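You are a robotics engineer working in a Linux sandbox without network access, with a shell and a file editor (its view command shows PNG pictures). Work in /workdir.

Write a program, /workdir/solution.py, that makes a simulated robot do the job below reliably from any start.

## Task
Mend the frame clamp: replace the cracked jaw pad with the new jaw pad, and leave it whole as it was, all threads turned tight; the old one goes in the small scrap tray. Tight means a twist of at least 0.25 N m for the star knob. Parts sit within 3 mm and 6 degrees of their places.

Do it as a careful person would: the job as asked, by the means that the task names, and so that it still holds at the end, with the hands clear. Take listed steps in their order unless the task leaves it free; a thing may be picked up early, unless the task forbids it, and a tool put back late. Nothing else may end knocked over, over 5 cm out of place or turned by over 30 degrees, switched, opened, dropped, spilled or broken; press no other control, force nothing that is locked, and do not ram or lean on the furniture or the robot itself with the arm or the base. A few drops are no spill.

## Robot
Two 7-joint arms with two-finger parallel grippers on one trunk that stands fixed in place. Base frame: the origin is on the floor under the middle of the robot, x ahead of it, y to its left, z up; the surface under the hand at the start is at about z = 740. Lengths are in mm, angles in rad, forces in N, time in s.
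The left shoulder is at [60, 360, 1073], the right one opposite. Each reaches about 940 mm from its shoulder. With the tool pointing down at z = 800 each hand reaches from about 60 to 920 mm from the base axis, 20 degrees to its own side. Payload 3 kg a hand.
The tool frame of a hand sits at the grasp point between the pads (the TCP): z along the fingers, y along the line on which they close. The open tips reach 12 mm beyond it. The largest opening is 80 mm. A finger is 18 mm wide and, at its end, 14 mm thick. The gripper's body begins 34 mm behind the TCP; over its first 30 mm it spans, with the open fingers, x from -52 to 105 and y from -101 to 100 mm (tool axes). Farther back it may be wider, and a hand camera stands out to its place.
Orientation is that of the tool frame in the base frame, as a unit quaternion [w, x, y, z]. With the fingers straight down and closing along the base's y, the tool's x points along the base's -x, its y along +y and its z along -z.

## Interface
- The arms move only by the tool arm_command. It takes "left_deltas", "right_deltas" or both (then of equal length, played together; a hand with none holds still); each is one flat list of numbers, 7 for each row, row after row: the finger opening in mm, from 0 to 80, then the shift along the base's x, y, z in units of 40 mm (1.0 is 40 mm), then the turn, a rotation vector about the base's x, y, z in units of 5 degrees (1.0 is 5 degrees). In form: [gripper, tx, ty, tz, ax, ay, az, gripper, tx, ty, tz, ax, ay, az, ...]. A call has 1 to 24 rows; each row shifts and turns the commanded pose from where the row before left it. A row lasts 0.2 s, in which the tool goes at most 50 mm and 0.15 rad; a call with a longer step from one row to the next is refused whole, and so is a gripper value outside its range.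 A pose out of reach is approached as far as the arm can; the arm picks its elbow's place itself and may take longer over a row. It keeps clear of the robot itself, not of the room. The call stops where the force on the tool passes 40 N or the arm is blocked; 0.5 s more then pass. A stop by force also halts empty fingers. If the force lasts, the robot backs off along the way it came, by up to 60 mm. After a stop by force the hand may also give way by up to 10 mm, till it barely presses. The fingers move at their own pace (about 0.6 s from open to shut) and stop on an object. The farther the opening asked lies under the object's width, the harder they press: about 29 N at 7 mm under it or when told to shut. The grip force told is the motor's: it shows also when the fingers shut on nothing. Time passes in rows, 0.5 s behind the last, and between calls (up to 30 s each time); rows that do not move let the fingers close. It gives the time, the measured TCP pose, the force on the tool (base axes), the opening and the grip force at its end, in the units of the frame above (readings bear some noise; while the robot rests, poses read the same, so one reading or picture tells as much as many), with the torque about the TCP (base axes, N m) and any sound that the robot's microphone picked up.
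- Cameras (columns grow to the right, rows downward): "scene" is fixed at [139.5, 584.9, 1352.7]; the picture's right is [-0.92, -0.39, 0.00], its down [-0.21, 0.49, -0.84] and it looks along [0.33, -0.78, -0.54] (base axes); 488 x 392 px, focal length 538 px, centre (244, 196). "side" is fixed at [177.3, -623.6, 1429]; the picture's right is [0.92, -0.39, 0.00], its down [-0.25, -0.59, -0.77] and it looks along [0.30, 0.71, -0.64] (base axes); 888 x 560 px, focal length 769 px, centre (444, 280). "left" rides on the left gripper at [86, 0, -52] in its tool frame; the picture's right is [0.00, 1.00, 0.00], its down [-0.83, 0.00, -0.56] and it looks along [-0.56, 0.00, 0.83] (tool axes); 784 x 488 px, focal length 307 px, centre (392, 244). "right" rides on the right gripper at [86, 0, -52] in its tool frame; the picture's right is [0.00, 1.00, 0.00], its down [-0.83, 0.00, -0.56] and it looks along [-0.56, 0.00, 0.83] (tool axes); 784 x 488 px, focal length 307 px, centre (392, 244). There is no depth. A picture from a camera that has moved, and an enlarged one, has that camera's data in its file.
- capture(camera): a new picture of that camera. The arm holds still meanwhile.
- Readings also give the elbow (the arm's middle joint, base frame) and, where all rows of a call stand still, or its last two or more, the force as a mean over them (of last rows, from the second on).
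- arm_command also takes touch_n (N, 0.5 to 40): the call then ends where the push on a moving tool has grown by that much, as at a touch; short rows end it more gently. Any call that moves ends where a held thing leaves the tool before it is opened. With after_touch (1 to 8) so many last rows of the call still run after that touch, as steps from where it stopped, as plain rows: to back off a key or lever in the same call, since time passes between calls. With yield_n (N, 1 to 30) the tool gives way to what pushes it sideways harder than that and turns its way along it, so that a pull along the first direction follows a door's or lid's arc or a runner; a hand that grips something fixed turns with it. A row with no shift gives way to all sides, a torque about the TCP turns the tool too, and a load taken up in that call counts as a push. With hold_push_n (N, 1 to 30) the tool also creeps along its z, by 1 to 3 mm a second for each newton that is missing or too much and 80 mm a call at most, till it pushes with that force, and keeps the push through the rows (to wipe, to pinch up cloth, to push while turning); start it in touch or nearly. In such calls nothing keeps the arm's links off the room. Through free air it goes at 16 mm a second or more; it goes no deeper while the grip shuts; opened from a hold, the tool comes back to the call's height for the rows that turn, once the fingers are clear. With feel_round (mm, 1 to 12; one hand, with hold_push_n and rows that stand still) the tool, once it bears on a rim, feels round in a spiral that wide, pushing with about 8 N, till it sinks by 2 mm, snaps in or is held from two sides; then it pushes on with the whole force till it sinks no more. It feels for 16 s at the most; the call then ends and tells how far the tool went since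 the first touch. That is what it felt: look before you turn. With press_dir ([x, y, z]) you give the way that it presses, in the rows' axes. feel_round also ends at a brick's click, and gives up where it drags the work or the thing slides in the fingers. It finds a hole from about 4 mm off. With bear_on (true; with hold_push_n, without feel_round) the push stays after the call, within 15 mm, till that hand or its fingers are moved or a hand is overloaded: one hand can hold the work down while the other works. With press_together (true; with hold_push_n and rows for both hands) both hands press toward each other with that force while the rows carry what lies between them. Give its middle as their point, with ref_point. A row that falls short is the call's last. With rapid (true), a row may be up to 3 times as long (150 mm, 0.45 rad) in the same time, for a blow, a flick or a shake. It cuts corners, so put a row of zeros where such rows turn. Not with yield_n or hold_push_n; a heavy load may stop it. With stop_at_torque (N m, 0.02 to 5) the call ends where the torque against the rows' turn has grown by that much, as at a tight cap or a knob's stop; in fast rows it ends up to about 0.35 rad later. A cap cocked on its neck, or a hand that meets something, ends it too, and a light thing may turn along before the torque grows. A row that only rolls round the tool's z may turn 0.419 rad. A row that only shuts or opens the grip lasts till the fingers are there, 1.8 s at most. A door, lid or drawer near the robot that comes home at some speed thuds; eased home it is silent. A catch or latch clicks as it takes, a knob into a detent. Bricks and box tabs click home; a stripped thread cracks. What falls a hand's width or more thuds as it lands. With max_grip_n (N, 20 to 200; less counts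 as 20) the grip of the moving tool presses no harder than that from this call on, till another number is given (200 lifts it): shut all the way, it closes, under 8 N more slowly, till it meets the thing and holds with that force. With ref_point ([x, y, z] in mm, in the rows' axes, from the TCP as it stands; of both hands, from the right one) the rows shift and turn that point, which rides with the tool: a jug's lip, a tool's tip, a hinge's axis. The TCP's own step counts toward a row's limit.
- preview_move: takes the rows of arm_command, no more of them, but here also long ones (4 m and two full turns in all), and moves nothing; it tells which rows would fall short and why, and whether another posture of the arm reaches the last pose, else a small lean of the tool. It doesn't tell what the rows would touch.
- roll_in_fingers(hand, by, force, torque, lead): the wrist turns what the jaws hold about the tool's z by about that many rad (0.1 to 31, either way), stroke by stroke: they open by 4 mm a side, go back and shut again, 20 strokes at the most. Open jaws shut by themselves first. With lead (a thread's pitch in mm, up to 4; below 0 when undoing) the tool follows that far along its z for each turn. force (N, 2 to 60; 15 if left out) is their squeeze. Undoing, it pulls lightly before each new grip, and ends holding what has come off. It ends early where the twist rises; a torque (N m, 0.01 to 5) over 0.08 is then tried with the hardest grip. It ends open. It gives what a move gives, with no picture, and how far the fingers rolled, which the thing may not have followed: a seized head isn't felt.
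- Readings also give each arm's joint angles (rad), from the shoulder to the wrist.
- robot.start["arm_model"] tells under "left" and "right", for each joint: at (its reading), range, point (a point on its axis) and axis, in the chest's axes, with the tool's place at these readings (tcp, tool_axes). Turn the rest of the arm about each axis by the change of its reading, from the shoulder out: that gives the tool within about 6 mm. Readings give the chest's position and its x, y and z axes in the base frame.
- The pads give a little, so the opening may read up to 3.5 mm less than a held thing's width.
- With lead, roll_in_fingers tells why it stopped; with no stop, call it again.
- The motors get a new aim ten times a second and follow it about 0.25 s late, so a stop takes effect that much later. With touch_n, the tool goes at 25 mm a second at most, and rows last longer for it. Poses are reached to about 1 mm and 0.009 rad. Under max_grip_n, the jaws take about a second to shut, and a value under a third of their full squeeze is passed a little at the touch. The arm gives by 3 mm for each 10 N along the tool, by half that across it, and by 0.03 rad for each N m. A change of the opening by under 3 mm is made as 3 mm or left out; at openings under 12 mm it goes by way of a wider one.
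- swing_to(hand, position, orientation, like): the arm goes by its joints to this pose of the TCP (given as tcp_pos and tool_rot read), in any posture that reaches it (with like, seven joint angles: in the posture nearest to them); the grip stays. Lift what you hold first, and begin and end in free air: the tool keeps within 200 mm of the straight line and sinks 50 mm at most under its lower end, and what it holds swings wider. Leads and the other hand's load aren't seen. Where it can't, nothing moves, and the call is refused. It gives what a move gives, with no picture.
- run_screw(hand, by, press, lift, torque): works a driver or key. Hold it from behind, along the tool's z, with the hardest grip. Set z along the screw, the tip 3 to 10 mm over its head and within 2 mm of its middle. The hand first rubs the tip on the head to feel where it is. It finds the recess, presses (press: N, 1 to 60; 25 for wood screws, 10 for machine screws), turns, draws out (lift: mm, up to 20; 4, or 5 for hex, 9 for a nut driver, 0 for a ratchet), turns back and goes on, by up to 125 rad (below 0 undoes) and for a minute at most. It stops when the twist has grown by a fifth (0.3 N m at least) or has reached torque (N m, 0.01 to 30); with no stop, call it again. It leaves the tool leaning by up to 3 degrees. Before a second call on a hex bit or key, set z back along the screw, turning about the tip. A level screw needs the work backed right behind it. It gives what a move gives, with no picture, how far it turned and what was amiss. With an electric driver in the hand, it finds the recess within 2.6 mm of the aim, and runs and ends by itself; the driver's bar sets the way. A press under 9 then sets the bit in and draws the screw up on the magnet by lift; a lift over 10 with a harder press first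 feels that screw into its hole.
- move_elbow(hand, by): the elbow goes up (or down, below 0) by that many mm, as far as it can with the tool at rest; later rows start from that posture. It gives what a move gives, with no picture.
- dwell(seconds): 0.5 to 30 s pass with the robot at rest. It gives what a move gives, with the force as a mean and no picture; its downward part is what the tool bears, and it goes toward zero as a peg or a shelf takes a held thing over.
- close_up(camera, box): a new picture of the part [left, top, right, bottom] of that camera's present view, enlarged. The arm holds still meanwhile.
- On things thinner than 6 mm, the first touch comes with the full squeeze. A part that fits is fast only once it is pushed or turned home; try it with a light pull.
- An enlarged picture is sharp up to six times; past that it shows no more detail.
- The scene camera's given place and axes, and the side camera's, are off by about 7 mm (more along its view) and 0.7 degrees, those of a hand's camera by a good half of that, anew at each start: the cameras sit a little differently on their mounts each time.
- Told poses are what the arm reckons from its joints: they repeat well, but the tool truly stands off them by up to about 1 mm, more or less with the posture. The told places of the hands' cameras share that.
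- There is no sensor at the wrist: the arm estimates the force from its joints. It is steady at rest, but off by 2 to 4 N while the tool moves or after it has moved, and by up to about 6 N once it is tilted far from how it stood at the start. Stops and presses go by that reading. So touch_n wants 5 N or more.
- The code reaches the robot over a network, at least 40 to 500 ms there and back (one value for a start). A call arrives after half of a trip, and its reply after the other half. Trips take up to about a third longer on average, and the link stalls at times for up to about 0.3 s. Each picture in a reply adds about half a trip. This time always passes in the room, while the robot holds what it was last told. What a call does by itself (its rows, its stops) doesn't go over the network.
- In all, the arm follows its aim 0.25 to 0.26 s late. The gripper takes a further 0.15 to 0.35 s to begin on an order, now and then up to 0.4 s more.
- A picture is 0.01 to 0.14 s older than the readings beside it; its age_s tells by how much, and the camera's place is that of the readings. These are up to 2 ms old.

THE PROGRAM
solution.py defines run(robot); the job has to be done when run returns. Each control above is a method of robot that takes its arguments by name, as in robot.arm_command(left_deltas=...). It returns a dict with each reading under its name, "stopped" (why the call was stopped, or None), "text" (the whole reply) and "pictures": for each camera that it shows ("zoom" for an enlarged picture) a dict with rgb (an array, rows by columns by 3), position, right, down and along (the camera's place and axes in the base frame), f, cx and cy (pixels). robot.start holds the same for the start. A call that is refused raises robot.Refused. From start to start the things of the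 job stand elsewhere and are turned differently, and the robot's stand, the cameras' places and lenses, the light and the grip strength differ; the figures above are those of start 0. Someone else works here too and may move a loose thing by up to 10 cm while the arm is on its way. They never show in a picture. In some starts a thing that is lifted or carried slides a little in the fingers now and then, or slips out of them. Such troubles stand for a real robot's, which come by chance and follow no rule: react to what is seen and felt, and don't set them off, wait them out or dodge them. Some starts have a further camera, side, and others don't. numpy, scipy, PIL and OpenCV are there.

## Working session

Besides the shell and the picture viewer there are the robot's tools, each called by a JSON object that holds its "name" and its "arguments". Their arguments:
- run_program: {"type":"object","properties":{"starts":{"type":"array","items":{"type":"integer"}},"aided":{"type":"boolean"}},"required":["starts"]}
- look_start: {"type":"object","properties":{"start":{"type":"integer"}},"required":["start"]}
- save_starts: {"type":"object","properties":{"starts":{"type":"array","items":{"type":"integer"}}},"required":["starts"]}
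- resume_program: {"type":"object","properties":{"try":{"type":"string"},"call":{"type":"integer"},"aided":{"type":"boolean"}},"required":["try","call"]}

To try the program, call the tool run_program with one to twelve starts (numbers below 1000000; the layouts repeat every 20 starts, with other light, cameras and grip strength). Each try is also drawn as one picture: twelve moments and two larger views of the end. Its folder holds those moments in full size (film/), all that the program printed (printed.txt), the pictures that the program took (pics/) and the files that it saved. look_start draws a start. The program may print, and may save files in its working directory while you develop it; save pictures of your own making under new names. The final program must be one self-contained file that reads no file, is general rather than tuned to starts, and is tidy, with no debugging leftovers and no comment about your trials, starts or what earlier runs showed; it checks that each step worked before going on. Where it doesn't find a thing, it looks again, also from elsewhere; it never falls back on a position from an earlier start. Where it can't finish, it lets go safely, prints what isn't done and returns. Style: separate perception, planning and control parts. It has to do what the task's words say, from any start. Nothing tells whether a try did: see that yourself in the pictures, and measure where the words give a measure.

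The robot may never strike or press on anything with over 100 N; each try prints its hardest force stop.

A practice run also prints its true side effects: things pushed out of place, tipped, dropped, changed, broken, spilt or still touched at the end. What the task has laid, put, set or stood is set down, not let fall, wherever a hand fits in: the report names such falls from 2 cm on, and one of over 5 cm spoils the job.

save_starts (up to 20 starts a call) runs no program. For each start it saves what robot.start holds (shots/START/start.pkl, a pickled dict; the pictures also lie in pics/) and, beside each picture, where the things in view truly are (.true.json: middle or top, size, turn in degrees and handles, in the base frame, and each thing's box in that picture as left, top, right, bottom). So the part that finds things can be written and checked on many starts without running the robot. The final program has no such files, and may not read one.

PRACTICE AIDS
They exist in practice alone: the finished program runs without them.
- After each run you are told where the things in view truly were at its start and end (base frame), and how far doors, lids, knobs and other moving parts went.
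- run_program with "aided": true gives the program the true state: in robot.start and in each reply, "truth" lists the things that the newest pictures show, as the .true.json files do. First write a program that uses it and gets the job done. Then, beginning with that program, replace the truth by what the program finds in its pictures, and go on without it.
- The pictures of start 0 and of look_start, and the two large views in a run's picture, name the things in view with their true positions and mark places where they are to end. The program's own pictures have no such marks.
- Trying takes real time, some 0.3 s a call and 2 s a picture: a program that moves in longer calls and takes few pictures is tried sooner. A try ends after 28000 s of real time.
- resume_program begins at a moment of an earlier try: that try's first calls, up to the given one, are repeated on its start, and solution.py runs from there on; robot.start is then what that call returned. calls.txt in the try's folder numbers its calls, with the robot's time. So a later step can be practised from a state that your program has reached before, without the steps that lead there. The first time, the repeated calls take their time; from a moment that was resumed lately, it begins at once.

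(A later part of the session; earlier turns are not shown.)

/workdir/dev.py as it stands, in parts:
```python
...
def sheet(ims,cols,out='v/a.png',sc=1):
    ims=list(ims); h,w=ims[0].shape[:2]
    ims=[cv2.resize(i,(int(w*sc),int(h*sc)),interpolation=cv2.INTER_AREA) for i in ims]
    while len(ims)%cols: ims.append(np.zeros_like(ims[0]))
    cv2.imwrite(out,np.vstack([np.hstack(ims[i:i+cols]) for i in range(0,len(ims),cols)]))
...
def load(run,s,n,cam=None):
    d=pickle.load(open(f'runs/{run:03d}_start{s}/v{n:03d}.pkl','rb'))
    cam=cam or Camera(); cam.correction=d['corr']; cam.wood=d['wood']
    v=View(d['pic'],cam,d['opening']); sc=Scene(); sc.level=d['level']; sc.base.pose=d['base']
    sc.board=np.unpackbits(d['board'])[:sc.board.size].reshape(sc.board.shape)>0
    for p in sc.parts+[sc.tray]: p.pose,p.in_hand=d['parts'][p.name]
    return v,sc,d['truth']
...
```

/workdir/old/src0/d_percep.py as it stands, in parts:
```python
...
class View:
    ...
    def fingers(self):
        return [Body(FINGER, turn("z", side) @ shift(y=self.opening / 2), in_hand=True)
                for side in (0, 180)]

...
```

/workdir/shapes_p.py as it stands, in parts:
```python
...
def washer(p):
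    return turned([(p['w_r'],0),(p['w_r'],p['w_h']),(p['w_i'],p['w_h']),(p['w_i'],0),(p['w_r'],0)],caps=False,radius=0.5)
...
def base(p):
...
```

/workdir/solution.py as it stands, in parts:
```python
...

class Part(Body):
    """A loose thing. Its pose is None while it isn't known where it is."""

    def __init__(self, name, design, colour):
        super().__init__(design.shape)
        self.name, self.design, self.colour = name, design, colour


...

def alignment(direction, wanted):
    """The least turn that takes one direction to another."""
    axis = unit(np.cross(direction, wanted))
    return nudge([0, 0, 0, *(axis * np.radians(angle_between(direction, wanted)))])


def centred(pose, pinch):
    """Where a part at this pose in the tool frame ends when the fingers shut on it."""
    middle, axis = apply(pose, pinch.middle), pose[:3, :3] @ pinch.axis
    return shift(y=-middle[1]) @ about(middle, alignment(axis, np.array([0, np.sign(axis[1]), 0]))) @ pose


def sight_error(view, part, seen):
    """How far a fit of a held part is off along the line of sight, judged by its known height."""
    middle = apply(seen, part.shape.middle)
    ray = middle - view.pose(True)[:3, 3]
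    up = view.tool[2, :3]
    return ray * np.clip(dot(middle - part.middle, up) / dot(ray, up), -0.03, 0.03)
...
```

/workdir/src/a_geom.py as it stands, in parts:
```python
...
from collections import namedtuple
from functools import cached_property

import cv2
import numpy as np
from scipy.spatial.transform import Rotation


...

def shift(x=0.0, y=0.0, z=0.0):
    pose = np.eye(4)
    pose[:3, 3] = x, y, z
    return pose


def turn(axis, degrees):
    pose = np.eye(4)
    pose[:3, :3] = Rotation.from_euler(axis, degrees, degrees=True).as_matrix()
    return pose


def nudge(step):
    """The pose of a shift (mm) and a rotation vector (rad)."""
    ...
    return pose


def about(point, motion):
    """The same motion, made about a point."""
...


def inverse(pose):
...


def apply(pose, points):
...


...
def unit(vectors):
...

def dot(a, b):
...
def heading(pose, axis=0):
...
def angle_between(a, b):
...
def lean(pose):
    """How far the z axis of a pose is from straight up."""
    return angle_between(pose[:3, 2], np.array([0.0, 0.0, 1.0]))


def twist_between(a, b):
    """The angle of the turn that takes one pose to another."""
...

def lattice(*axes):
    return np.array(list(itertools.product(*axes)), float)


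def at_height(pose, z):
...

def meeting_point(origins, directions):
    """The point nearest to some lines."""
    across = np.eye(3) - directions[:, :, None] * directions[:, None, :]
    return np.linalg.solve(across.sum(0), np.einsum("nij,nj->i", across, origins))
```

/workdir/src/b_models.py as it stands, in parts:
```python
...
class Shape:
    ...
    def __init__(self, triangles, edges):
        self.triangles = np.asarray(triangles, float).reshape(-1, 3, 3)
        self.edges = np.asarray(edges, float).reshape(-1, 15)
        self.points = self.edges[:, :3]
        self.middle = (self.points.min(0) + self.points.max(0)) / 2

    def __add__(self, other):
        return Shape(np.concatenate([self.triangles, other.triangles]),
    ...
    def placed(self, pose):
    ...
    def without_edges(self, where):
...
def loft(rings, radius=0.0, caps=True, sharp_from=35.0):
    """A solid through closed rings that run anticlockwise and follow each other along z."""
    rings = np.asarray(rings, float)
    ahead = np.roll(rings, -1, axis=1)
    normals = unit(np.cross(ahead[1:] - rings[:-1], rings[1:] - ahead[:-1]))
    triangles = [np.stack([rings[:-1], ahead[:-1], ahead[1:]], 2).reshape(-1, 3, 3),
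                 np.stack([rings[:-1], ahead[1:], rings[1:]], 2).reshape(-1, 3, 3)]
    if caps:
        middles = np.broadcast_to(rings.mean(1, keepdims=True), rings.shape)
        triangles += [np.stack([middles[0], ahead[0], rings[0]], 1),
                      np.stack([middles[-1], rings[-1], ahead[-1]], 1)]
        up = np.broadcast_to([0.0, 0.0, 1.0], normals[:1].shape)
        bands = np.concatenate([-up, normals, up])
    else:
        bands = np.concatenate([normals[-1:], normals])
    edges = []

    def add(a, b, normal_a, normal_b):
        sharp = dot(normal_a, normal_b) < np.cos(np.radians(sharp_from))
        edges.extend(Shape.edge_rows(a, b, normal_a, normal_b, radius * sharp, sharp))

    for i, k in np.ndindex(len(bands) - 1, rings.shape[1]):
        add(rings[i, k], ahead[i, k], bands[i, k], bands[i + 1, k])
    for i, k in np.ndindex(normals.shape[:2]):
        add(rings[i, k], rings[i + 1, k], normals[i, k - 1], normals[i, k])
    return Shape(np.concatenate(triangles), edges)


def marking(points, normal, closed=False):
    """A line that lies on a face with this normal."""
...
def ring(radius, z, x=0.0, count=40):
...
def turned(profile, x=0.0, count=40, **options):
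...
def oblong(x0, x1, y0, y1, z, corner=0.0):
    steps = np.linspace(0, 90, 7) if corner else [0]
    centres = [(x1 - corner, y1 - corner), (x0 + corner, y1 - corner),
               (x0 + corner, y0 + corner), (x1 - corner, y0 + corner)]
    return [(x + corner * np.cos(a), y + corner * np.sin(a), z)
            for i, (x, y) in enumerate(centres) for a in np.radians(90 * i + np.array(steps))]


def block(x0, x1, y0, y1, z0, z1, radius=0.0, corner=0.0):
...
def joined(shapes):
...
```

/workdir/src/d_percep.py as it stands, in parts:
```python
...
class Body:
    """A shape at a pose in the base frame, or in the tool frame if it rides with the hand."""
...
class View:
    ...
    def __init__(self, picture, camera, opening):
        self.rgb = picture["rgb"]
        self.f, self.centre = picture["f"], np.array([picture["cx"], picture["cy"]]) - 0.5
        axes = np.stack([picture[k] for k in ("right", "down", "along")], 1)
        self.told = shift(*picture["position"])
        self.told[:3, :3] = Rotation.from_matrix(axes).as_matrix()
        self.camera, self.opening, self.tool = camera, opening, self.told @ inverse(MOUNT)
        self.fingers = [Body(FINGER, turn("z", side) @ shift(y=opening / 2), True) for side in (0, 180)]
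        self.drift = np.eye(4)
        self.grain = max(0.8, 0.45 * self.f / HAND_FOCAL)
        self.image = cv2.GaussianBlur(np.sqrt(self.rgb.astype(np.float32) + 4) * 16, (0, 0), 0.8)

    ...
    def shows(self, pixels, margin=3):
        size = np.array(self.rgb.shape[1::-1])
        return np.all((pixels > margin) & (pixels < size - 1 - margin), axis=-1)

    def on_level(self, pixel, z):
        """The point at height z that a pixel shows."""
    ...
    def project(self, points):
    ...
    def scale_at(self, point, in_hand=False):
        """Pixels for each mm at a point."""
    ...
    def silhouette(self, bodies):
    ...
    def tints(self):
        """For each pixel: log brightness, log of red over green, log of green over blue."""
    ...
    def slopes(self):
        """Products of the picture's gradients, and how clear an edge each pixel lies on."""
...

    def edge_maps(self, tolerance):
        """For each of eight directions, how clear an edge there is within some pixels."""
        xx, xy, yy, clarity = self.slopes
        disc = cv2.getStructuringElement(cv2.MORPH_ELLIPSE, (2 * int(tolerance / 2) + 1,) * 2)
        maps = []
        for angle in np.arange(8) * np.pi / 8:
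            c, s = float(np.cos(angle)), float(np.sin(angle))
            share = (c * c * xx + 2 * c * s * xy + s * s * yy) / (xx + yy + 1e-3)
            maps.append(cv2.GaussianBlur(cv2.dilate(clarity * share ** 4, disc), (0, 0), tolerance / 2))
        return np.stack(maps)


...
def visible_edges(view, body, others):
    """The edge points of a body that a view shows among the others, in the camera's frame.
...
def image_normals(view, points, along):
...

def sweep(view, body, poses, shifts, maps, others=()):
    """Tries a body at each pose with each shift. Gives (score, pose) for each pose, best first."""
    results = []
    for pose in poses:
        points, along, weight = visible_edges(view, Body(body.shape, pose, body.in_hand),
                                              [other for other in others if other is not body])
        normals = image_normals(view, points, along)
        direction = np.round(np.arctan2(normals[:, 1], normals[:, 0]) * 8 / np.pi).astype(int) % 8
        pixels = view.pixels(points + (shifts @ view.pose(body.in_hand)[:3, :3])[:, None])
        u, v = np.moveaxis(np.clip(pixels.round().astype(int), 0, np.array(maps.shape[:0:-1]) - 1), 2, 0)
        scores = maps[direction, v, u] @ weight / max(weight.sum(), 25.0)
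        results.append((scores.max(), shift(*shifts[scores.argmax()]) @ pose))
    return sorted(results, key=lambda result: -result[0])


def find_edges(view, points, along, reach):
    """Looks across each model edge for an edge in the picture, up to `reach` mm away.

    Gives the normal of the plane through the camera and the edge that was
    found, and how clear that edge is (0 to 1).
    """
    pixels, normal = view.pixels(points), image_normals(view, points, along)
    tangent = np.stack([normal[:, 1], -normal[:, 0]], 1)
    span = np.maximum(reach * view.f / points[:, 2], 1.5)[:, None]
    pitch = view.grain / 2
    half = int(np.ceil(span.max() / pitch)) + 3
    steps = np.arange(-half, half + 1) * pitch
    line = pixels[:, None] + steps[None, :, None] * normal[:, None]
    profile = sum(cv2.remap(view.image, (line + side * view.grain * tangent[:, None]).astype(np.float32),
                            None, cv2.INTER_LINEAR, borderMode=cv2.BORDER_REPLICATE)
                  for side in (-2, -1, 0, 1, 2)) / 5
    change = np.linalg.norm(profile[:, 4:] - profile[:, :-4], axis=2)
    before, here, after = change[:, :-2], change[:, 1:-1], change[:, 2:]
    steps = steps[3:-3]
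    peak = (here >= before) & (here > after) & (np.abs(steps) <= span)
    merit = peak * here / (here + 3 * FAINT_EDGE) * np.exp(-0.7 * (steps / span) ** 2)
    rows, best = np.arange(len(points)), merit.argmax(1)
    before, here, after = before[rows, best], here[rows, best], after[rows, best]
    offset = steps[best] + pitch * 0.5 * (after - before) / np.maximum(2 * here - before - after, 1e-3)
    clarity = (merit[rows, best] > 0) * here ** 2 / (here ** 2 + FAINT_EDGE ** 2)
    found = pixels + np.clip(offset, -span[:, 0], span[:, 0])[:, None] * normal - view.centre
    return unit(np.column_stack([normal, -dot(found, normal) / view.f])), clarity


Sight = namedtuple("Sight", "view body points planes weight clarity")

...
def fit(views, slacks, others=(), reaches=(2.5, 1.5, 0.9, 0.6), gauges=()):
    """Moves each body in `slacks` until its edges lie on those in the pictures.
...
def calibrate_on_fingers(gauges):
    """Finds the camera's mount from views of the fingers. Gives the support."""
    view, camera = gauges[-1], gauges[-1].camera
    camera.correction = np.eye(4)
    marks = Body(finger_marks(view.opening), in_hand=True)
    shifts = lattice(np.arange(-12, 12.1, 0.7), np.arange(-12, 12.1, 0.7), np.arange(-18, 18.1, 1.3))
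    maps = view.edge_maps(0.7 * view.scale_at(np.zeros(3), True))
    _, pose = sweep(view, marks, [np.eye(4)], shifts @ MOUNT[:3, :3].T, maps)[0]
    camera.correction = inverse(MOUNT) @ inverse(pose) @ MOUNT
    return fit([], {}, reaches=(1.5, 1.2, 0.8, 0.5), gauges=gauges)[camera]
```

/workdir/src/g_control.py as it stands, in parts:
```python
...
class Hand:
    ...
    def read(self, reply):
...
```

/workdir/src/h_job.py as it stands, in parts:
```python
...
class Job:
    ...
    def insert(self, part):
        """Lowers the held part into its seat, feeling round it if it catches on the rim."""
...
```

View /workdir/v/a.png

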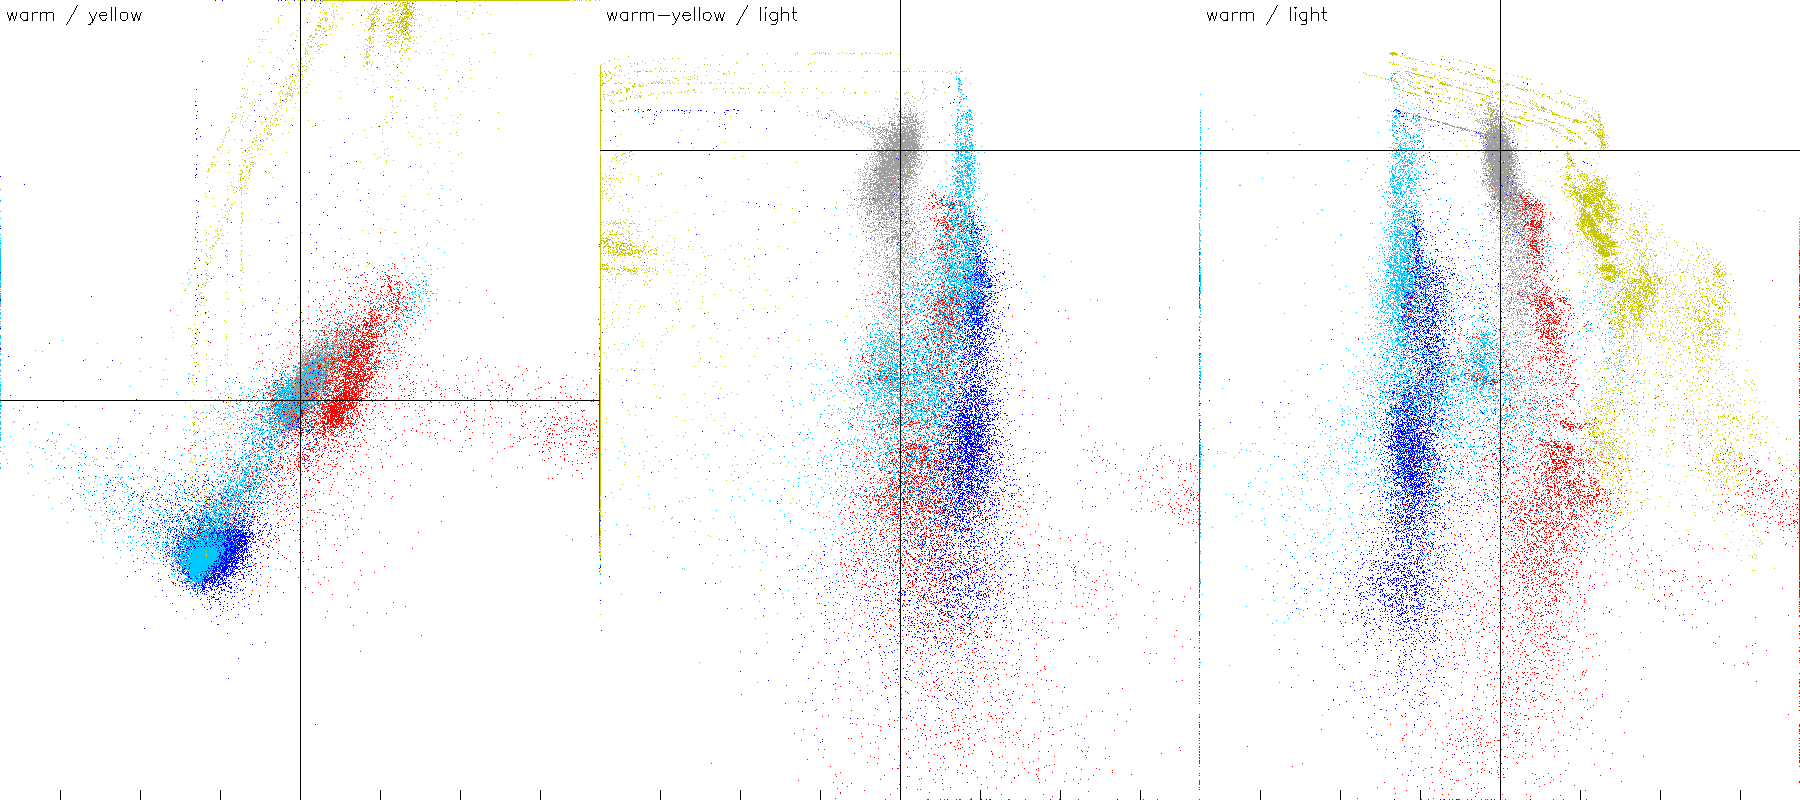

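```bash
cd /workdir; cp -r src old/src_$(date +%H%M); python3 - <<'E'
import re
def sub(path,a,b,count=1):
    s=open(path).read(); assert s.count(a)>=1,(path,a); open(path,'w').write(s.replace(a,b) if count==0 else s.replace(a,b,count))
A='src/a_geom.py'
sub(A,"from functools import cached_property\n","from functools import cached_property, partial\n")
sub(A,"from scipy.spatial.transform import Rotation\n","from scipy.spatial import ConvexHull\nfrom scipy.spatial.distance import cdist\nfrom scipy.spatial.transform import Rotation\n")
sub(A,"def shift(x=0.0","UP = np.array([0.0, 0.0, 1.0])\n\n\ndef shift(x=0.0")
sub(A,"angle_between(pose[:3, 2], np.array([0.0, 0.0, 1.0]))","angle_between(pose[:3, 2], UP)")
sub(A,"def lattice(",'''def alignment(direction, wanted):
    """The least turn that takes one direction to another."""
    axis = unit(np.cross(direction, wanted))
    return nudge([0, 0, 0, *(axis * np.radians(angle_between(direction, wanted)))])


def spins(step, period=360):
    return [turn("z", angle) for angle in np.arange(0, period, step)]


def all_turns(step, period):
    """Orientations about `step` apart, for a thing that repeats after `period` about its z axis."""
    return [turn("y", tilt) @ spin for tilt in np.linspace(0, 180, round(180 / step) + 1)
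            for spin in spins(step / max(np.sin(np.radians(tilt)), 1e-3), period)]


def lattice(''')
sub(A,"def meeting_point(",'''def steps(reach, step):
    """Evenly spaced values to both sides of zero."""
    return step * np.arange(-int(reach / step), int(reach / step) + 1)


def meeting_point(''')
B='src/b_models.py'
sub(B,"    steps = np.linspace(0, 90, 7) if corner else [0]\n","    arc = np.linspace(0, 90, 7 if corner else 1)\n")
sub(B,"np.radians(90 * i + np.array(steps))","np.radians(90 * i + arc)")
sub(B,"np.broadcast_to([0.0, 0.0, 1.0], normals[:1].shape)","np.broadcast_to(UP, normals[:1].shape)")
sub(B,"        self.middle = (self.points.min(0) + self.points.max(0)) / 2\n","        self.middle = (self.points.min(0) + self.points.max(0)) / 2\n        self.size = np.ptp(self.points, axis=0)\n")
E
cat > src/c_parts.py <<'E'
# The hand, in its tool frame.

DOWN = turn("y", 180)
MOUNT = shift(86.4, 0, -51.55) @ turn("z", 90) @ turn("x", -34.22)
HAND_FOCAL, HAND_PICTURE = 307.0, np.array([784.0, 488.0])
TIP, PALM, FINGER_WIDTH = 12.4, -32.0, 18.0
FINGER = (loft([oblong(-10.5, 10.5, 16, 27, -26), oblong(-9, 9, 8, 15, -7)])
          + block(-9, 9, 0, 14, -7, 12))


def finger_marks(opening):
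    """The edges of the finger pads that the hand's camera sees best."""
    flank, back = (1, 0, 0), (0, 0, -1)
    lines = [(flank, (9.04, 9.23, -4.4), (9.04, 9.23, 7.6)),
             (flank, (9.04, 1.5, 9.61), (9.04, 8.2, 9.61)),
             (flank, (9.04, 2.0, -5.38), (9.04, 7.7, -5.38)),
             (back, (-8.47, 1.5, -5.38), (-8.47, 7.1, -5.38)),
             (back, (-7.5, 8.08, -5.38), (8.0, 8.08, -5.38))]
    return joined([marking([(x, side * (opening / 2 + y), z) for x, y, z in ends], normal)
                   for side in (1, -1) for normal, *ends in lines])


def hand_underside(opening, shut_to):
    """Points on the hand that may meet something, while the fingers go between two openings."""
    across, inner, outer = np.linspace(-9, 9, 7), shut_to / 2 + 2, opening / 2 + 14
    knuckle = [lattice(across * 1.2, [outer + y], [z]) for y, z in ((3, -9), (8, -17), (13, -25))]
    finger = np.concatenate([lattice(across, np.linspace(inner, outer, 9), [TIP]),
                             lattice([-9, 9], np.linspace(inner, outer, 5), [-6, 0, 6]), *knuckle])
    return np.concatenate([
        finger, finger * (1, -1, 1),
        lattice(np.linspace(-32, 32, 11), np.linspace(-102, 102, 31), [PALM, -62]),
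        lattice(np.linspace(38, 105, 11), np.linspace(-30, 30, 10), [PALM, -62]),
        lattice(np.linspace(-52, -38, 3), np.linspace(-70, 70, 21), [-41, -62]),
        *(ring(50, z) for z in (-80, -100, -120, -140))])


# The kit. A shape's origin is under its middle or its bolt hole; x runs from the stud to the pad.

PITCH = 1.25
STUD_TOP = 86.0
THREAD_LENGTH = 7.5
TRAY_FLOOR = 4.0
BOARD_THICKNESS = 9.0
ON_ITS_SIDES = [turn(axis, angle) for axis in "xy" for angle in (90, -90)]
FLIPPED = turn("x", 180)

Pinch = namedtuple("Pinch", "middle axis width rise spare makeshift", defaults=[False])
Pinch.__doc__ = """A way to grip: the fingers close along `axis` on `middle`.

The grasp point lies `rise` behind the middle, and may lie `spare` farther back.
A makeshift grip will do for moving the part, but not for fitting it.
"""
Design = namedtuple("Design", "shape twins seat lead_in pinches stances", defaults=[None] * 4)
Design.__doc__ = """What is known of a part.

`twins` turn it into itself. `seat` is its pose on the lower jaw, which guides
it over the last `lead_in` mm. `stances` are turns in which it can be let go on
the board so that it ends upright, or nearer to it.
"""


def leaning(angles):
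    return [turn(axis, side * angle) for angle in angles for axis in "xy" for side in (1, -1)]


def lower_jaw_shape():
    outer, inner = (24.0, 78.0, -24.7, 24.7), (27.6, 74.4, -20.9, 20.9)
    return joined([
        block(-48.9, 77.6, -25, 25, 0, 20, 2.5).without_edges(lambda x, y, z: z < 9),
        loft([oblong(*outer, 20), oblong(*outer, 29.55), oblong(*inner, 29.55),
              oblong(*inner, 20), oblong(*outer, 20)], 0.8, caps=False),
        turned([(12.5, 20), (12.5, 52)], count=24),
        turned([(4, 52), (4, STUD_TOP - 3), (3.14, STUD_TOP)], count=16),
        turned([(9.54, 20), (9.54, 52)], -33.9, count=24),
        turned([(4.46, 52), (4.46, 65), (3.14, 68)], -33.9, count=16),
        turned([(12.93, -125), (12.93, -50)], count=24).placed(shift(z=23.85) @ turn("y", 90))])


def tray_design():
    rings = [oblong(-55 + inset, 55 - inset, -44.3 + inset, 44.3 - inset, z, 10 - inset)
             for inset, z in ((2, 0), (0, 28), (2.2, 28), (3.3, TRAY_FLOOR))]
    return Design(loft(rings, 1.7), spins(180))


def pad_design():
    groove = [(13.65 * u, 27.3 - 3.05 * (1 - u * u)) for u in np.linspace(1, -1, 9)]
    profile = [(-21.95, 0), (21.95, 0), (21.95, 30), (13.65, 30),
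               *groove, (-13.65, 30), (-21.95, 30)]
    shape = loft([[(x, z, y) for x, z in profile] for y in (-19.95, 19.95)], 0.8)
    pinches = [Pinch((0, 0, 15), (0, 1, 0), 39.9, 10, 4),
               Pinch((0, 0, 15), (1, 0, 0), 43.9, 10, 8),
               Pinch((0, 0, 15), (0, 0, 1), 29.0, 10, 8, True)]
    return Design(shape.placed(turn("x", 90)), spins(180), shift(51, 0, 20), 9.6, pinches,
                  leaning((15, 28, 38)))


def upper_jaw_design():
    arch = [(51 + 14.1 * u, 5.9 * (1 - u * u)) for u in np.linspace(-1, 1, 11)]
    body = block(-50, 77.85, -21.95, 21.95, 0, 18, corner=8.1)
    shape = joined(
        [body.without_edges(lambda x, y, z: (z < 1) & (abs(x - 51) < 14.5))]
        + [marking(ring(radius, z, x, 20), (0, 0, z - 9), True)
           for x, radius in ((0, 4.67), (-34, 5.16)) for z in (0, 18)]
        + [marking([(x, y, z) for x, z in arch], (0, y, 0)) for y in (21.95, -21.95)]
        + [marking([(x, -21.95, 0), (x, 21.95, 0)], -UP) for x in (36.9, 65.1)])
    pinches = [Pinch((x, 0, 9), (0, 1, 0), 43.9, 5, 5, x != 14) for x in (14, 40, -12)]
    pinches.append(Pinch((14, 0, 9), (0, 0, 1), 18, 8, 8, True))
    stances = leaning((12, 25)) + [turn("x", angle) for angle in (40, -40, 55, -55)]
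    return Design(shape, [np.eye(4)], shift(z=52), STUD_TOP - 52, pinches, stances)


def washer_design():
    shape = turned([(14.9, 0), (14.9, 6), (5.24, 6), (5.24, 0), (14.9, 0)], caps=False, radius=0.5)
    pinches = [Pinch((0, 0, 3), spin[:3, 0], 29.8, 10.5, 1.5) for spin in spins(15, 180)]
    pinches.append(Pinch((0, 0, 3), (0, 0, 1), 6, 6, 6, True))
    twins = spins(15) + [spin @ about((0, 0, 3), FLIPPED) for spin in spins(15)]
    stances = [turn("y", angle) @ twin for angle in (15, 35, 60) for twin in twins[::3]]
    return Design(shape, twins, shift(z=70), STUD_TOP - 70, pinches, stances)


def knob_design():
    angle = np.linspace(0, 2 * np.pi, 60, endpoint=False)
    star = (22.5 + 2.5 * np.cos(5 * angle)) * np.array([np.cos(angle), np.sin(angle)])
    rings = [np.column_stack([scale * star.T, np.full(60, z)])
             for scale, z in ((0.5, 11.9), (0.92, 12), (1, 15), (1, 24.9), (0.88, 28))]
    shape = loft(rings, sharp_from=45) + turned([(10.9, 0), (10.9, 11.9)])
    pinches = [Pinch(apply(spin, (2, 0, 20)), spin[:3, 0], 45.9, -2, 10) for spin in spins(72)]
    pinches += [Pinch(apply(spin, (7, 0, 20)), spin[:3, 1], 48.3, 0, 8, True) for spin in spins(72)]
    pinches += [Pinch((0, 0, 6), spin[:3, 0], 21.8, 8, 2, True) for spin in spins(30, 180)]
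    stances = [turn("y", -angle) @ spin for angle in (12, 47) for spin in spins(72)]
    return Design(shape, spins(72), shift(z=76), STUD_TOP - 76, pinches, stances)


LOWER_JAW, CRADLE, TRAY = lower_jaw_shape(), block(-56, 85, -33, 33, 0, 9), tray_design()
PAD, UPPER_JAW, WASHER, KNOB = pad_design(), upper_jaw_design(), washer_design(), knob_design()


E
python3 - <<'E'
def sub(path,a,b,count=1):
    s=open(path).read(); assert s.count(a)>=1,(path,a); open(path,'w').write(s.replace(a,b) if count==0 else s.replace(a,b,count))
A='/workdir/src/a_geom.py'
sub(A,'''    return [turn("y", tilt) @ spin for tilt in np.linspace(0, 180, round(180 / step) + 1)
            for spin in spins(step / max(np.sin(np.radians(tilt)), 1e-3), period)]
''','''    return [yaw @ turn("y", tilt) @ spin for tilt in np.linspace(0, 180, round(180 / step) + 1)
            for yaw in spins(step / max(np.sin(np.radians(tilt)), 1e-3))
            for spin in spins(step, period)]
''')
D='/workdir/src/d_percep.py'
s=open(D).read()
i=s.index('def sweep('); j=s.index('def find_edges(')
s=s[:i]+'''def edge_match(view, maps, body, shifts, others):
    """The length of a body's edges that a view bears out at each shift, and their whole length."""
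    points, along, weight = visible_edges(view, body, others)
    normals = image_normals(view, points, along)
    direction = np.round(np.arctan2(normals[:, 1], normals[:, 0]) * 8 / np.pi).astype(int) % 8
    pixels = view.pixels(points + (shifts @ view.pose(body.in_hand)[:3, :3])[:, None])
    u, v = np.moveaxis(np.clip(pixels.round().astype(int), 0, view.size - 1), 2, 0)
    return maps[direction, v, u] @ weight, weight.sum()


def sweep(views, body, poses, shifts, tolerance, others=(), masks=None):
    """Tries a body at each pose with each shift. Gives (score, pose) for each pose, best first.

    Edges count within `tolerance` mm and, if masks are given, only within those.
    """
    middle = apply(poses[0], body.shape.middle)
    maps = [view.edge_maps(tolerance * view.scale_at(middle, body.in_hand), mask)
            for view, mask in zip(views, masks or itertools.repeat(True))]
    others, results = [other for other in others if other is not body], []
    for pose in poses:
        tried = Body(body.shape, pose, body.in_hand)
        matched, lengths = zip(*(edge_match(view, edges, tried, shifts, others)
                                 for view, edges in zip(views, maps)))
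        scores = sum(matched) / max(sum(lengths), 25.0)
        results.append((scores.max(), shift(*shifts[scores.argmax()]) @ pose))
    return sorted(results, key=lambda result: -result[0])


'''+s[j:]
open(D,'w').write(s)
sub(D,'''        self.rgb = picture["rgb"]
''','''        self.rgb = picture["rgb"]
        self.size = np.array(self.rgb.shape[1::-1])
''')
sub(D,'''        size = np.array(self.rgb.shape[1::-1])
        return np.all((pixels > margin) & (pixels < size - 1 - margin), axis=-1)''','''        return np.all((pixels > margin) & (pixels < self.size - 1 - margin), axis=-1)''')
sub(D,"def edge_maps(self, tolerance):","def edge_maps(self, tolerance, mask):")
sub(D,"cv2.dilate(clarity * share ** 4, disc)","cv2.dilate(mask * clarity * share ** 4, disc)")
sub(D,'''    shifts = lattice(np.arange(-12, 12.1, 0.7), np.arange(-12, 12.1, 0.7), np.arange(-18, 18.1, 1.3))
    maps = view.edge_maps(0.7 * view.scale_at(np.zeros(3), True))
    _, pose = sweep(view, marks, [np.eye(4)], shifts @ MOUNT[:3, :3].T, maps)[0]
''','''    shifts = lattice(steps(12, 0.7), steps(12, 0.7), steps(18.5, 1.3)) @ MOUNT[:3, :3].T
    _, pose = sweep([view], marks, [np.eye(4)], shifts, 0.7)[0]
''')
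s=open(D).read()
i=s.index('def find_edges('); j=s.index('Sight = namedtuple')
body=s[i:j].replace('steps','offsets')
open(D,'w').write(s[:i]+body+s[j:])
E
cat > src/e_scene.py <<'E'
# Each colour as a test on a pixel's tints less those of the board's wood.
COLOURS = {
    "green": lambda light, warm, yellow: warm < -0.42,
    "red": lambda light, warm, yellow: (warm > 0.3) & (yellow < 0.05),
    "brass": lambda light, warm, yellow: (
        (yellow > 0.3) & (warm > -0.18) | (light > 0.15) & (warm < -0.06) & (warm > -0.2)),
    "brown": lambda light, warm, yellow: (
        (light < -0.15) & (yellow > -0.12) & (yellow < 0.22) & (abs(warm - 0.1) < 0.2)
        & ((warm - 0.6 * yellow > 0.035) | (light < -1.2))),
    "black": lambda light, warm, yellow: (
        (light < -0.25) & (yellow < -0.1) & (abs(warm + 0.1) < 0.2)),
    "wood": lambda light, warm, yellow: (abs(warm + yellow) < 0.2) & (abs(warm - yellow) < 0.2),
}

FLAT_SLACK = (2, 2, 0.1, 0.05, 0.05, 3)
LOOSE_SLACK = (2, 2, 0.5, 2, 2, 3)
FREE_SLACK = (4, 4, 4, 10, 10, 10)
BASE_SLACK = (0.5, 0.5, 0.05, 0.02, 0.02, 0.5)
HELD_SLACK = (3, 0.5, 3, 1, 8, 1.5)
GOOD_SUPPORT, SURE_SUPPORT, FULL_SUPPORT, GOOD_LIKENESS = 0.45, 0.68, 0.8, 0.25

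CELL = 2.0
GRID_CORNER, GRID_SIZE = np.array([150.0, -700.0]), (450, 700)


def cells(points):
    """The column and row of points on the grid that covers the bench."""
    index = np.round((np.asarray(points)[..., :2] - GRID_CORNER) / CELL).astype(np.int32)
    return np.clip(index, 0, np.array(GRID_SIZE) - 1)


def on_grid(grid, points):
    index = cells(points)
    return grid[index[..., 1], index[..., 0]]


def grid_points(z):
    x, y = np.meshgrid(*(GRID_CORNER[i] + CELL * np.arange(GRID_SIZE[i]) for i in (0, 1)))
    return np.stack([x, y, np.full(x.shape, z)], 2)


def grown(mask, radius):
    disc = cv2.getStructuringElement(cv2.MORPH_ELLIPSE, (2 * int(abs(radius)) + 1,) * 2)
    return (cv2.dilate if radius > 0 else cv2.erode)(mask.astype(np.uint8), disc).astype(bool)


def colour_mask(view, colour):
    return COLOURS[colour](*np.moveaxis(view.tints - view.camera.wood, 2, 0))


def blob_map(view, mask, shape, place):
    """How much a mask looks like a blob of this shape's size, at each pixel."""
    spread = np.prod(shape.size) ** (1 / 3) * view.scale_at(place) / 3
    inner, outer = (cv2.GaussianBlur(mask.astype(np.float32), (0, 0), k * spread) for k in (1, 3))
    return inner - outer


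def blobs(view, mask, shape, z):
    """The blobs of a mask that are about a shape's size, as (strength, place at height z)."""
    strength = blob_map(view, mask, shape, view.on_level(view.centre, z))
    peaks = (strength > 0.12) & (strength == cv2.dilate(strength, np.ones((15, 15), np.uint8)))
    return [(strength[v, u], view.on_level((u, v), z)) for v, u in np.argwhere(peaks)]


def lying(shape, orientation, place):
    """The pose in which a shape has its middle over a place and its foot at that height."""
    pose = shift(*-apply(orientation, shape.middle)) @ orientation
    return shift(*place) @ shift(z=-apply(pose, shape.points)[:, 2].min()) @ pose


def centred(pose, pinch):
    """Where a part at this pose in the tool frame ends when the fingers shut on it."""
    middle, axis = apply(pose, pinch.middle), pose[:3, :3] @ pinch.axis
    squared = alignment(axis, np.array([0, np.sign(axis[1]), 0]))
    return shift(y=-middle[1]) @ about(middle, squared) @ pose


def sight_error(view, part, seen):
    """How far a fit of a held part is off along the line of sight, judged by its known height."""
    middle = apply(seen, part.shape.middle)
    ray = middle - view.pose(True)[:3, 3]
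    up = view.tool[2, :3]
    return ray * np.clip(dot(middle - part.middle, up) / min(dot(ray, up), -20.0), -0.03, 0.03)


def settled(part, z):
    """A part's pose made level, if it is nearly so, with its origin at height z."""
    up = part.pose[:3, 2] * np.sign(part.pose[2, 2])
    if angle_between(up, UP) > 4.5:
        return part.pose
    return at_height(about(part.middle, alignment(up, UP)) @ part.pose, z)


def fit_held(view, part, pinch, may_have_slid):
    """Fits a part between the fingers. Gives its pose in the tool frame, or None."""
    squeeze = min(1.0, view.opening / pinch.width) if part.design is PAD else 1.0
    scale = np.eye(4)
    scale[:3, :3] += (squeeze - 1) * np.outer(pinch.axis, pinch.axis)
    held = Body(part.shape.placed(about(pinch.middle, scale)), part.pose, True)
    best, chosen = fit([view], {held: HELD_SLACK})[held], held.pose
    if may_have_slid and best < SURE_SUPPORT:
        down = unit(-view.tool[2, :3] * (1, 0, 1))
        shifts = lattice(np.arange(-2, 23), steps(4, 1)) @ [down, np.cross(down, (0, 1, 0))]
        poses = [turn("y", angle) @ part.pose for angle in steps(24, 3)]
        for _, held.pose in sweep([view], held, poses, shifts, 1.2)[:3]:
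            found = fit([view], {held: HELD_SLACK})[held] - 0.08
            if found > best:
                best, chosen = found, held.pose
    return chosen if best > GOOD_SUPPORT else None


class Part(Body):
    """A loose thing. Its pose is None while it isn't known where it is."""

    def __init__(self, name, design, colour):
        super().__init__(design.shape)
        self.name, self.design, self.colour = name, design, colour
        self.last_place = None
        self.fell = False

    def lose(self, last_place):
        self.pose, self.in_hand, self.last_place = None, False, last_place

    @property
    def tilt(self):
        """How far it is from lying the right way up."""
        return min(lean(self.pose @ twin) for twin in self.design.twins)


class Scene:
    """What is believed of the bench, and how pictures put that right."""

    def __init__(self):
        self.base = Body(LOWER_JAW)
        self.old_pad = Part("cracked jaw pad", PAD, "brown")
        self.new_pad = Part("new jaw pad", PAD, "green")
        self.jaw = Part("upper jaw", UPPER_JAW, "black")
        self.washer = Part("thrust washer", WASHER, "brass")
        self.knob = Part("star knob", KNOB, "green")
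        self.tray = Part("scrap tray", TRAY, "red")
        self.parts = [self.old_pad, self.new_pad, self.jaw, self.washer, self.knob]
        self.level = 745.0
        self.bare = np.zeros(GRID_SIZE[::-1], bool)
        self.board = self.bare.copy()

    def bodies(self, without=None):
        return [body for body in (self.base, self.tray, *self.parts)
                if body.pose is not None and body is not without]

    def seat(self, part):
        return self.base.pose @ part.design.seat

    # ---- the clamp and the board

    def assume_whole(self, pose):
        """Takes the clamp to stand there, put together with its old pad."""
        self.base.pose, self.level = pose, pose[2, 3]
        for part in (self.old_pad, self.jaw, self.washer, self.knob):
            part.pose = self.seat(part)

    @staticmethod
    def clamp_outline():
        """The whole clamp as one shape, with the knob taken as round."""
        knob = turned([(22.5, 12), (22.5, 27)], count=20).placed(KNOB.seat)
        return LOWER_JAW + UPPER_JAW.shape.placed(UPPER_JAW.seat) + knob

    def spot_clamp(self, view):
        """Looks for the clamp under each green blob of a wide view. Tells whether it is there."""
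        clamp, best = Body(self.clamp_outline()), 0.3
        shifts = lattice(steps(12, 2), steps(12, 2), [0])
        found = blobs(view, colour_mask(view, "green"), KNOB.shape, self.level + 100)
        for _, place in sorted(found, key=lambda blob: -blob[0])[:5]:
            poses = [shift(*place[:2], self.level) @ spin for spin in spins(5)]
            score, pose = sweep([view], clamp, poses, shifts, 4.5)[0]
            if score > best:
                best, clamp.pose = score, pose
        if clamp.pose is not None:
            self.assume_whole(clamp.pose)
        return clamp.pose is not None

    def measure_clamp(self, views, gauges):
        """Fits the clamp, the board's level and the camera's mount to views from all round."""
        clamp, mark = Body(self.clamp_outline(), self.base.pose), (0, 0, 70)
        shifts = lattice(steps(24, 1.5), steps(24, 1.5), [0])
        poses = [clamp.pose @ turn("z", angle) for angle in steps(4, 2)]
        found = [sweep([view], clamp, poses, shifts, 2)[0][1] for view in views]
        eyes = np.array([view.pose()[:3, 3] for view in views])
        point = meeting_point(eyes, unit(np.array([apply(pose, mark) for pose in found]) - eyes))
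        clamp.pose = shift(*(point - apply(found[0], mark))) @ found[0]
        fit(views, {clamp: (3, 3, 3, 0.01, 0.01, 3)}, reaches=(3, 2, 1.5), gauges=gauges)
        self.assume_whole(clamp.pose)
        poses = [self.knob.pose @ spin for spin in spins(4, 72)]
        self.knob.pose = sweep(views, self.knob, poses, np.zeros((1, 3)), 1)[0][1]
        slacks = {body: (1, 1, 0.4, 0.01, 0.01, 2) for body in (self.base, self.jaw, self.knob)}
        supports = fit(views, slacks, self.bodies(), reaches=(1.5, 1.2, 0.9, 0.6), gauges=gauges)
        levels = [part.pose[2, 3] - part.design.seat[2, 3] for part in (self.jaw, self.knob)]
        self.level = float(np.mean([self.base.pose[2, 3], *levels]))
        self.base.pose = at_height(self.base.pose, self.level)
        self.old_pad.pose, self.washer.pose = self.seat(self.old_pad), self.seat(self.washer)
        return min(supports.values()) > GOOD_SUPPORT

    def refit_clamp(self, view):
        """Follows the small play of the lower jaw in its cradle; what sits on it goes along."""
        before = self.base.pose
        riders = [part for part in self.parts if self.is_fitted(part)]
        found = fit([view], {self.base: BASE_SLACK}, self.bodies(), (1.8, 1.2, 0.8, 0.6))[self.base]
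        if found < 0.4:
            self.base.pose = before
        for part in riders:
            part.pose = self.base.pose @ inverse(before) @ part.pose
        return found

    def clamp_corners(self):
        return apply(self.base.pose, lattice([-49, 78], [-25, 25], [10, 60]))

    def learn_wood(self, view):
        """Takes the board's tints from beside the clamp in a wide view."""
        beside = lattice(steps(120, 5), [-90, -75, -60, 60, 75, 90], [0])
        pixels = view.project(apply(self.base.pose, beside))
        u, v = pixels[view.shows(pixels)].round().astype(int).T
        clear = ~view.silhouette(self.bodies() + view.fingers)[v, u]
        if clear.sum() > 50:
            view.camera.wood = np.median(view.tints[v[clear], u[clear]], axis=0)

    def map_board(self, view):
        """Notes the board's outline from a wide view, and where it shows plain wood."""
        pixels = view.project(grid_points(self.level)).astype(np.float32)
        wood, plain = (cv2.remap(mask.astype(np.uint8), pixels, None, cv2.INTER_NEAREST) > 0
                       for mask in (colour_mask(view, "wood"), view.slopes[3] < 0.85))
        _, labels = cv2.connectedComponents(grown(wood, -3).astype(np.uint8))
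        near = on_grid(labels, apply(self.base.pose, ring(110, 0)))
        if near.any():
            wood = grown(labels == np.bincount(near[near > 0]).argmax(), 3)
            box = cv2.boxPoints(cv2.minAreaRect(cv2.findNonZero(wood.astype(np.uint8))))
            board = cv2.fillConvexPoly(np.zeros(wood.shape, np.uint8), box.round().astype(int), 1)
            self.bare, self.board = wood & plain, board > 0
        return bool(near.any())

    # ---- loose parts

    def unexplained(self, view, part):
        """Where a view shows the part's colour with nothing known to account for it."""
        alike = [other for other in self.parts
                 if other is not part and other.pose is not None and other.colour == part.colour]
        return colour_mask(view, part.colour) & ~grown(view.silhouette(alike + view.fingers), 2)

    def likely_places(self, view, part):
        """The places on and around the board where a wide view may show a part, likeliest first."""
        def promise(blob):
            strength, place = blob
            way = 0.0 if part.last_place is None else np.linalg.norm((place - part.last_place)[:2])
            return strength - way / 1000 - 0.2 * (not on_grid(self.board, place))

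        near_board = grown(self.board, 90 / CELL)
        z = self.level + part.shape.size.min() / 2
        found = blobs(view, self.unexplained(view, part), part.shape, z)
        return [place for _, place in sorted(found, key=promise, reverse=True)
                if on_grid(near_board, place)]

    def likeness(self, view, part):
        """How much of what the view should show of a part has its colour."""
        eye = view.pose()[:3, 3]
        nearer = [body for body in self.bodies(part) if body.in_hand or body in self.parts
                  and np.linalg.norm(body.middle - eye) < np.linalg.norm(part.middle - eye)]
        shown = view.silhouette([part]) & ~view.silhouette(nearer + view.fingers)
        return float(colour_mask(view, part.colour)[shown].sum() / max(shown.sum(), 30))

    def best_fit(self, views, part, poses, slack, reaches=(2.5, 1.5, 0.9, 0.6)):
        """Fits a part from each pose. Gives (evidence, support, pose) of the best fit.

        The evidence is zero unless the pictures bear the part out.
        """
        others, results = self.bodies(part), []
        for part.pose in poses:
            found = fit(views, {part: slack}, others, reaches)[part]
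            shown = sum(visible_edges(view, part, others)[2].sum() for view in views)
            borne_out = found > FULL_SUPPORT or found > GOOD_SUPPORT and np.mean(
                [self.likeness(view, part) for view in views]) > GOOD_LIKENESS
            results.append(Finding(borne_out * (found - 0.35) * shown, found, part.pose))
        return max(results, key=lambda finding: finding[:2])

    def recognise(self, view, part, place):
        """Tries the part standing upright on the board near a place. Tells whether it fits."""
        width = part.shape.size.max() / 5 + 4
        shifts = lattice(steps(width, 1.5), steps(width, 1.5), [0])
        poses = [lying(part.shape, spin, (*place[:2], self.level))
                 for spin in spins(6, 360 / len(part.design.twins))]
        tries = [pose for _, pose in sweep([view], part, poses, shifts, 2, self.bodies())[:3]]
        finding = self.best_fit([view], part, tries, FLAT_SLACK)
        part.pose = finding.pose if finding.evidence and finding.support > SURE_SUPPORT else None
        return part.pose is not None

    def locate(self, views, part, place):
        """The point near a place at which all views show a blob of the part's colour."""
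        spots = lattice(place[0] + steps(40, 4), place[1] + steps(40, 4),
                        self.level + np.arange(-6, 115, 4))
        scores = 0.0
        for view in views:
            strength = blob_map(view, self.unexplained(view, part), part.shape, place)
            u, v = np.clip(view.project(spots).round().astype(int), 0, view.size - 1).T
            scores = scores + np.sqrt(np.maximum(strength[v, u], 0))
        return spots[np.argmax(scores)]

    def examine(self, views, part, place):
        """Finds how a part lies near a place, whichever way up and on whatever it lies."""
        middle, reaches = part.shape.middle, (5, 3.5, 2.5, 1.5, 0.9, 0.6)
        centre = self.locate(views, part, place)
        masks = [grown(self.unexplained(view, part), 2 * view.scale_at(centre)) for view in views]
        period = 360 / sum(twin[2, 2] > 0 for twin in part.design.twins)
        poses = [shift(*centre) @ way @ shift(*-middle) for way in all_turns(18, period)]
        shifts = lattice(*[steps(9, 3)] * 3)
        rough = sweep(views, part, poses, shifts, 4, self.bodies(), masks)
        first = self.best_fit(views, part, [pose for _, pose in rough[:24]], FREE_SLACK, reaches)
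        mirrored = [first.pose @ about(middle, way) for way in (
            np.eye(4), turn("z", 90), turn("z", 180), FLIPPED, FLIPPED @ turn("z", 90),
            FLIPPED @ turn("z", 180))]
        finding = self.best_fit(views, part, mirrored, FREE_SLACK, reaches[1:])
        part.pose = finding.pose if finding.evidence else None
        return part.pose is not None

    def confirm(self, view, part, slack=FLAT_SLACK):
        """Fits a part that should be about where it is believed to be. Tells whether it is."""
        believed, place = part.pose, part.middle
        finding = self.best_fit([view], part, [believed], slack)
        if finding.support < SURE_SUPPORT:
            poses = [about(place, turn("z", angle)) @ believed for angle in steps(10, 5)]
            shifts = lattice(steps(9, 1), steps(9, 1), [0])
            moved = sweep([view], part, poses, shifts, 1.5, self.bodies())[0][1]
            again = self.best_fit([view], part, [believed, moved], LOOSE_SLACK)
            if again.support > finding.support + 0.08:
                finding = again
        part.pose = finding.pose
        if not finding.evidence:
            part.lose(place)
        return part.pose is not None

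    # ---- what is where

    @staticmethod
    def lies_free(part):
        return part.pose is not None and not part.in_hand

    def knob_rise(self):
        return self.knob.pose[2, 3] - self.seat(self.knob)[2, 3]

    def is_fitted(self, part):
        """Whether a part is in its seat, or the knob on its stud."""
        if not self.lies_free(part):
            return False
        off = inverse(self.seat(part)) @ part.pose
        x, y, z = apply(off, part.shape.middle) - part.shape.middle
        if part is self.knob:
            return np.hypot(x, y) < 4 and -5 < z < THREAD_LENGTH + 2 and part.tilt < 8
        twist = min(twist_between(off, twin) for twin in part.design.twins)
        return (np.hypot(x, y) < 2.5 and abs(z) < 2.2
                and (part.tilt if part is self.washer else twist) < 4.5)

    def on_clamp(self, part):
        if not self.lies_free(part):
            return False
        x, y, z = apply(inverse(self.base.pose), part.points).T
        return bool(np.any((x > -50) & (x < 78) & (abs(y) < 23) & (z > 18)))

    def is_scrapped(self):
        if not (self.lies_free(self.old_pad) and self.lies_free(self.tray)):
            return False
        x, y, z = apply(inverse(self.tray.pose), self.old_pad.points).T
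        return bool(np.all((abs(x) < 56) & (abs(y) < 46)) and z.min() < TRAY_FLOOR + 4)


E
python3 - <<'E'
def sub(path,a,b,count=1):
    s=open(path).read(); assert s.count(a)>=1,(path,a); open(path,'w').write(s.replace(a,b) if count==0 else s.replace(a,b,count))
E_='/workdir/src/e_scene.py'
sub(E_,'''class Part(Body):''','''Finding = namedtuple("Finding", "evidence support pose")


class Part(Body):''')
sub(E_,'''        """Fits a part from each pose. Gives (evidence, support, pose) of the best fit.

        The evidence is zero unless the pictures bear the part out.
        """''','''        """Fits a part from each pose, and gives the best finding.

        Its evidence is zero unless the pictures bear the part out.
        """''')
E
cat > /tmp/a.py <<'E'
import sys; sys.path.insert(0,'/workdir')
from dev import *
ims=[]
for n in (34,39,44,49):
    v,sc,t=load(16,0,n)
    P=sc.likely_places(v,sc.old_pad); print(n,[p.round() for p in P[:4]])
    im=v.rgb[:,:,::-1].copy(); im[colour_mask(v,'brown')]=(255,0,255); ims.append(im)
sheet(ims,2,sc=0.8)
# the first overview of each start
for s in (0,3,5,6,7,8,9,11,12,13,14,15):
    v,sc,t=load(16,s,3); _,sc2,t=load(16,s,12); t0=time.time(); ok=sc.spot_clamp(v); o=f"{s} {ok} {sc.base.pose[:2,3]-sc2.base.pose[:2,3]} {heading(sc.base.pose):.0f} {time.time()-t0:.1f}s"
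    v,sc,_=load(16,s,8)
    for p in (sc.new_pad,sc.tray):
        tr=[x for k,x in t.items() if p.name in k][0]
        P=sc.likely_places(v,p); o+=f" | {len(P)} {P[0][:2]-tr['centre'][:2]}"
    print(o)
E
python3 /tmp/a.py; head -12 runs/016_start5/log.txt | cut -c1-150
```

```text
34 [array([500.,  30., 765.]), array([239.,  -8., 765.]), array([238., -90., 765.]), array([ 372., -132.,  765.])]
39 [array([499.,  15., 765.]), array([ 376., -128.,  765.]), array([524., -56., 765.])]
44 [array([499.,  35., 765.]), array([459., -60., 765.]), array([ 241., -137.,  765.]), array([522., -60., 765.])]
49 [array([513.,  12., 765.]), array([214.,  66., 765.]), array([224., 311., 765.]), array([457., -54., 765.])]
0 True [ 1.91 -0.06] 90 5.1s | 2 [-0.04  1.21] | 1 [ 1.88 -2.79]
3 True [1.69 0.54] 90 5.1s | 4 [3.48 0.75] | 1 [ 4.98 -2.84]
5 True [-2.23  0.43] 90 4.9s | 2 [-0.86  2.58] | 1 [ 1.13 -2.63]
6 True [ 1.37 -0.49] 90 5.2s | 2 [-0.29  2.67] | 1 [ 2.4  -1.81]
7 True [ 2.   -2.05] 90 5.0s | 2 [-0.15  0.23] | 1 [ 1.23 -4.5 ]
8 True [1.72 0.17] 90 4.9s | 1 [0.57 0.09] | 1 [ 2.05 -3.87]
9 True [ 0.6  -0.49] 90 4.7s | 2 [-0.56 -0.66] | 1 [ 2.61 -6.96]
11 True [-0.09 -0.14] 90 4.6s | 2 [1.16 1.75] | 1 [ 2.26 -3.06]
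12 True [ 3.42 -1.61] 90 4.9s | 2 [1.78 0.17] | 1 [ 3.78 -4.  ]
13 True [0.03 0.1 ] 90 4.3s | 2 [1.08 1.16] | 1 [ 2.72 -3.92]
14 True [-0.24 -0.51] 90 4.3s | 2 [-0.86  1.92] | 1 [  0.43 -10.31]
15 True [-0.9   0.82] 90 4.8s | 2 [-0.03  0.25] | 1 [ 1.64 -5.18]
[26]   clamp True [0.67, 0.87, 0.87, 0.89] [539.45  19.74 748.99] 90.12
[26] == search new jaw pad (after call 17)
[35]   v9 recognise new jaw pad at [490.78 170.72 763.99] True [491.   168.4  763.99] yaw -61.1 lean 0.0 | true-est [ 0.   -0.4   0.01] yaw -61.0 tilt
[35] == search scrap tray (after call 21)
[39]   v11 recognise scrap tray at [ 571.24 -187.49  762.99] True [ 570.32 -182.95  762.99] yaw -89.9 lean 0.0 | true-est [-0.32 -2.05  0.01] yaw -90.
[39] == unscrew (after call 24)
[49]   v12 base 0.76 [539.79  20.02 748.99] 90.20
[49]   v12 confirm star knob True sup [0.87] like 0.97 [539.29  21.19 839.02] yaw 108.1 lean 0.0 | true-est [-0.29 -2.19 -0.02] yaw -90.0 tilt 0
[55]   lower to [539.19  17.72 843.02] yaw -198 tilt 0.0 short -0.51 off [-0.18 -0.08] F [-0.1  0.1 -1.9]
[64]   v13 confirm star knob True sup [0.92] like 0.96 [541.05  19.75 839.93] yaw 6.9 lean 0.0 | true-est [-1.05  1.25  0.07] yaw 169.0 tilt 0
[75]   v14 confirm star knob True sup [0.94] like 0.95 [539.82  18.01 840.8 ] yaw -100.9 lean 0.0 | true-est [1.18 0.99 0.2 ] yaw 61.0 tilt 0
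[86]   v15 confirm star knob True sup [0.93] like 0.94 [539.12  20.66 841.67] yaw 150.9 lean 0.0 | true-est [-0.12 -1.66  0.33] yaw -48.0 tilt 0
```

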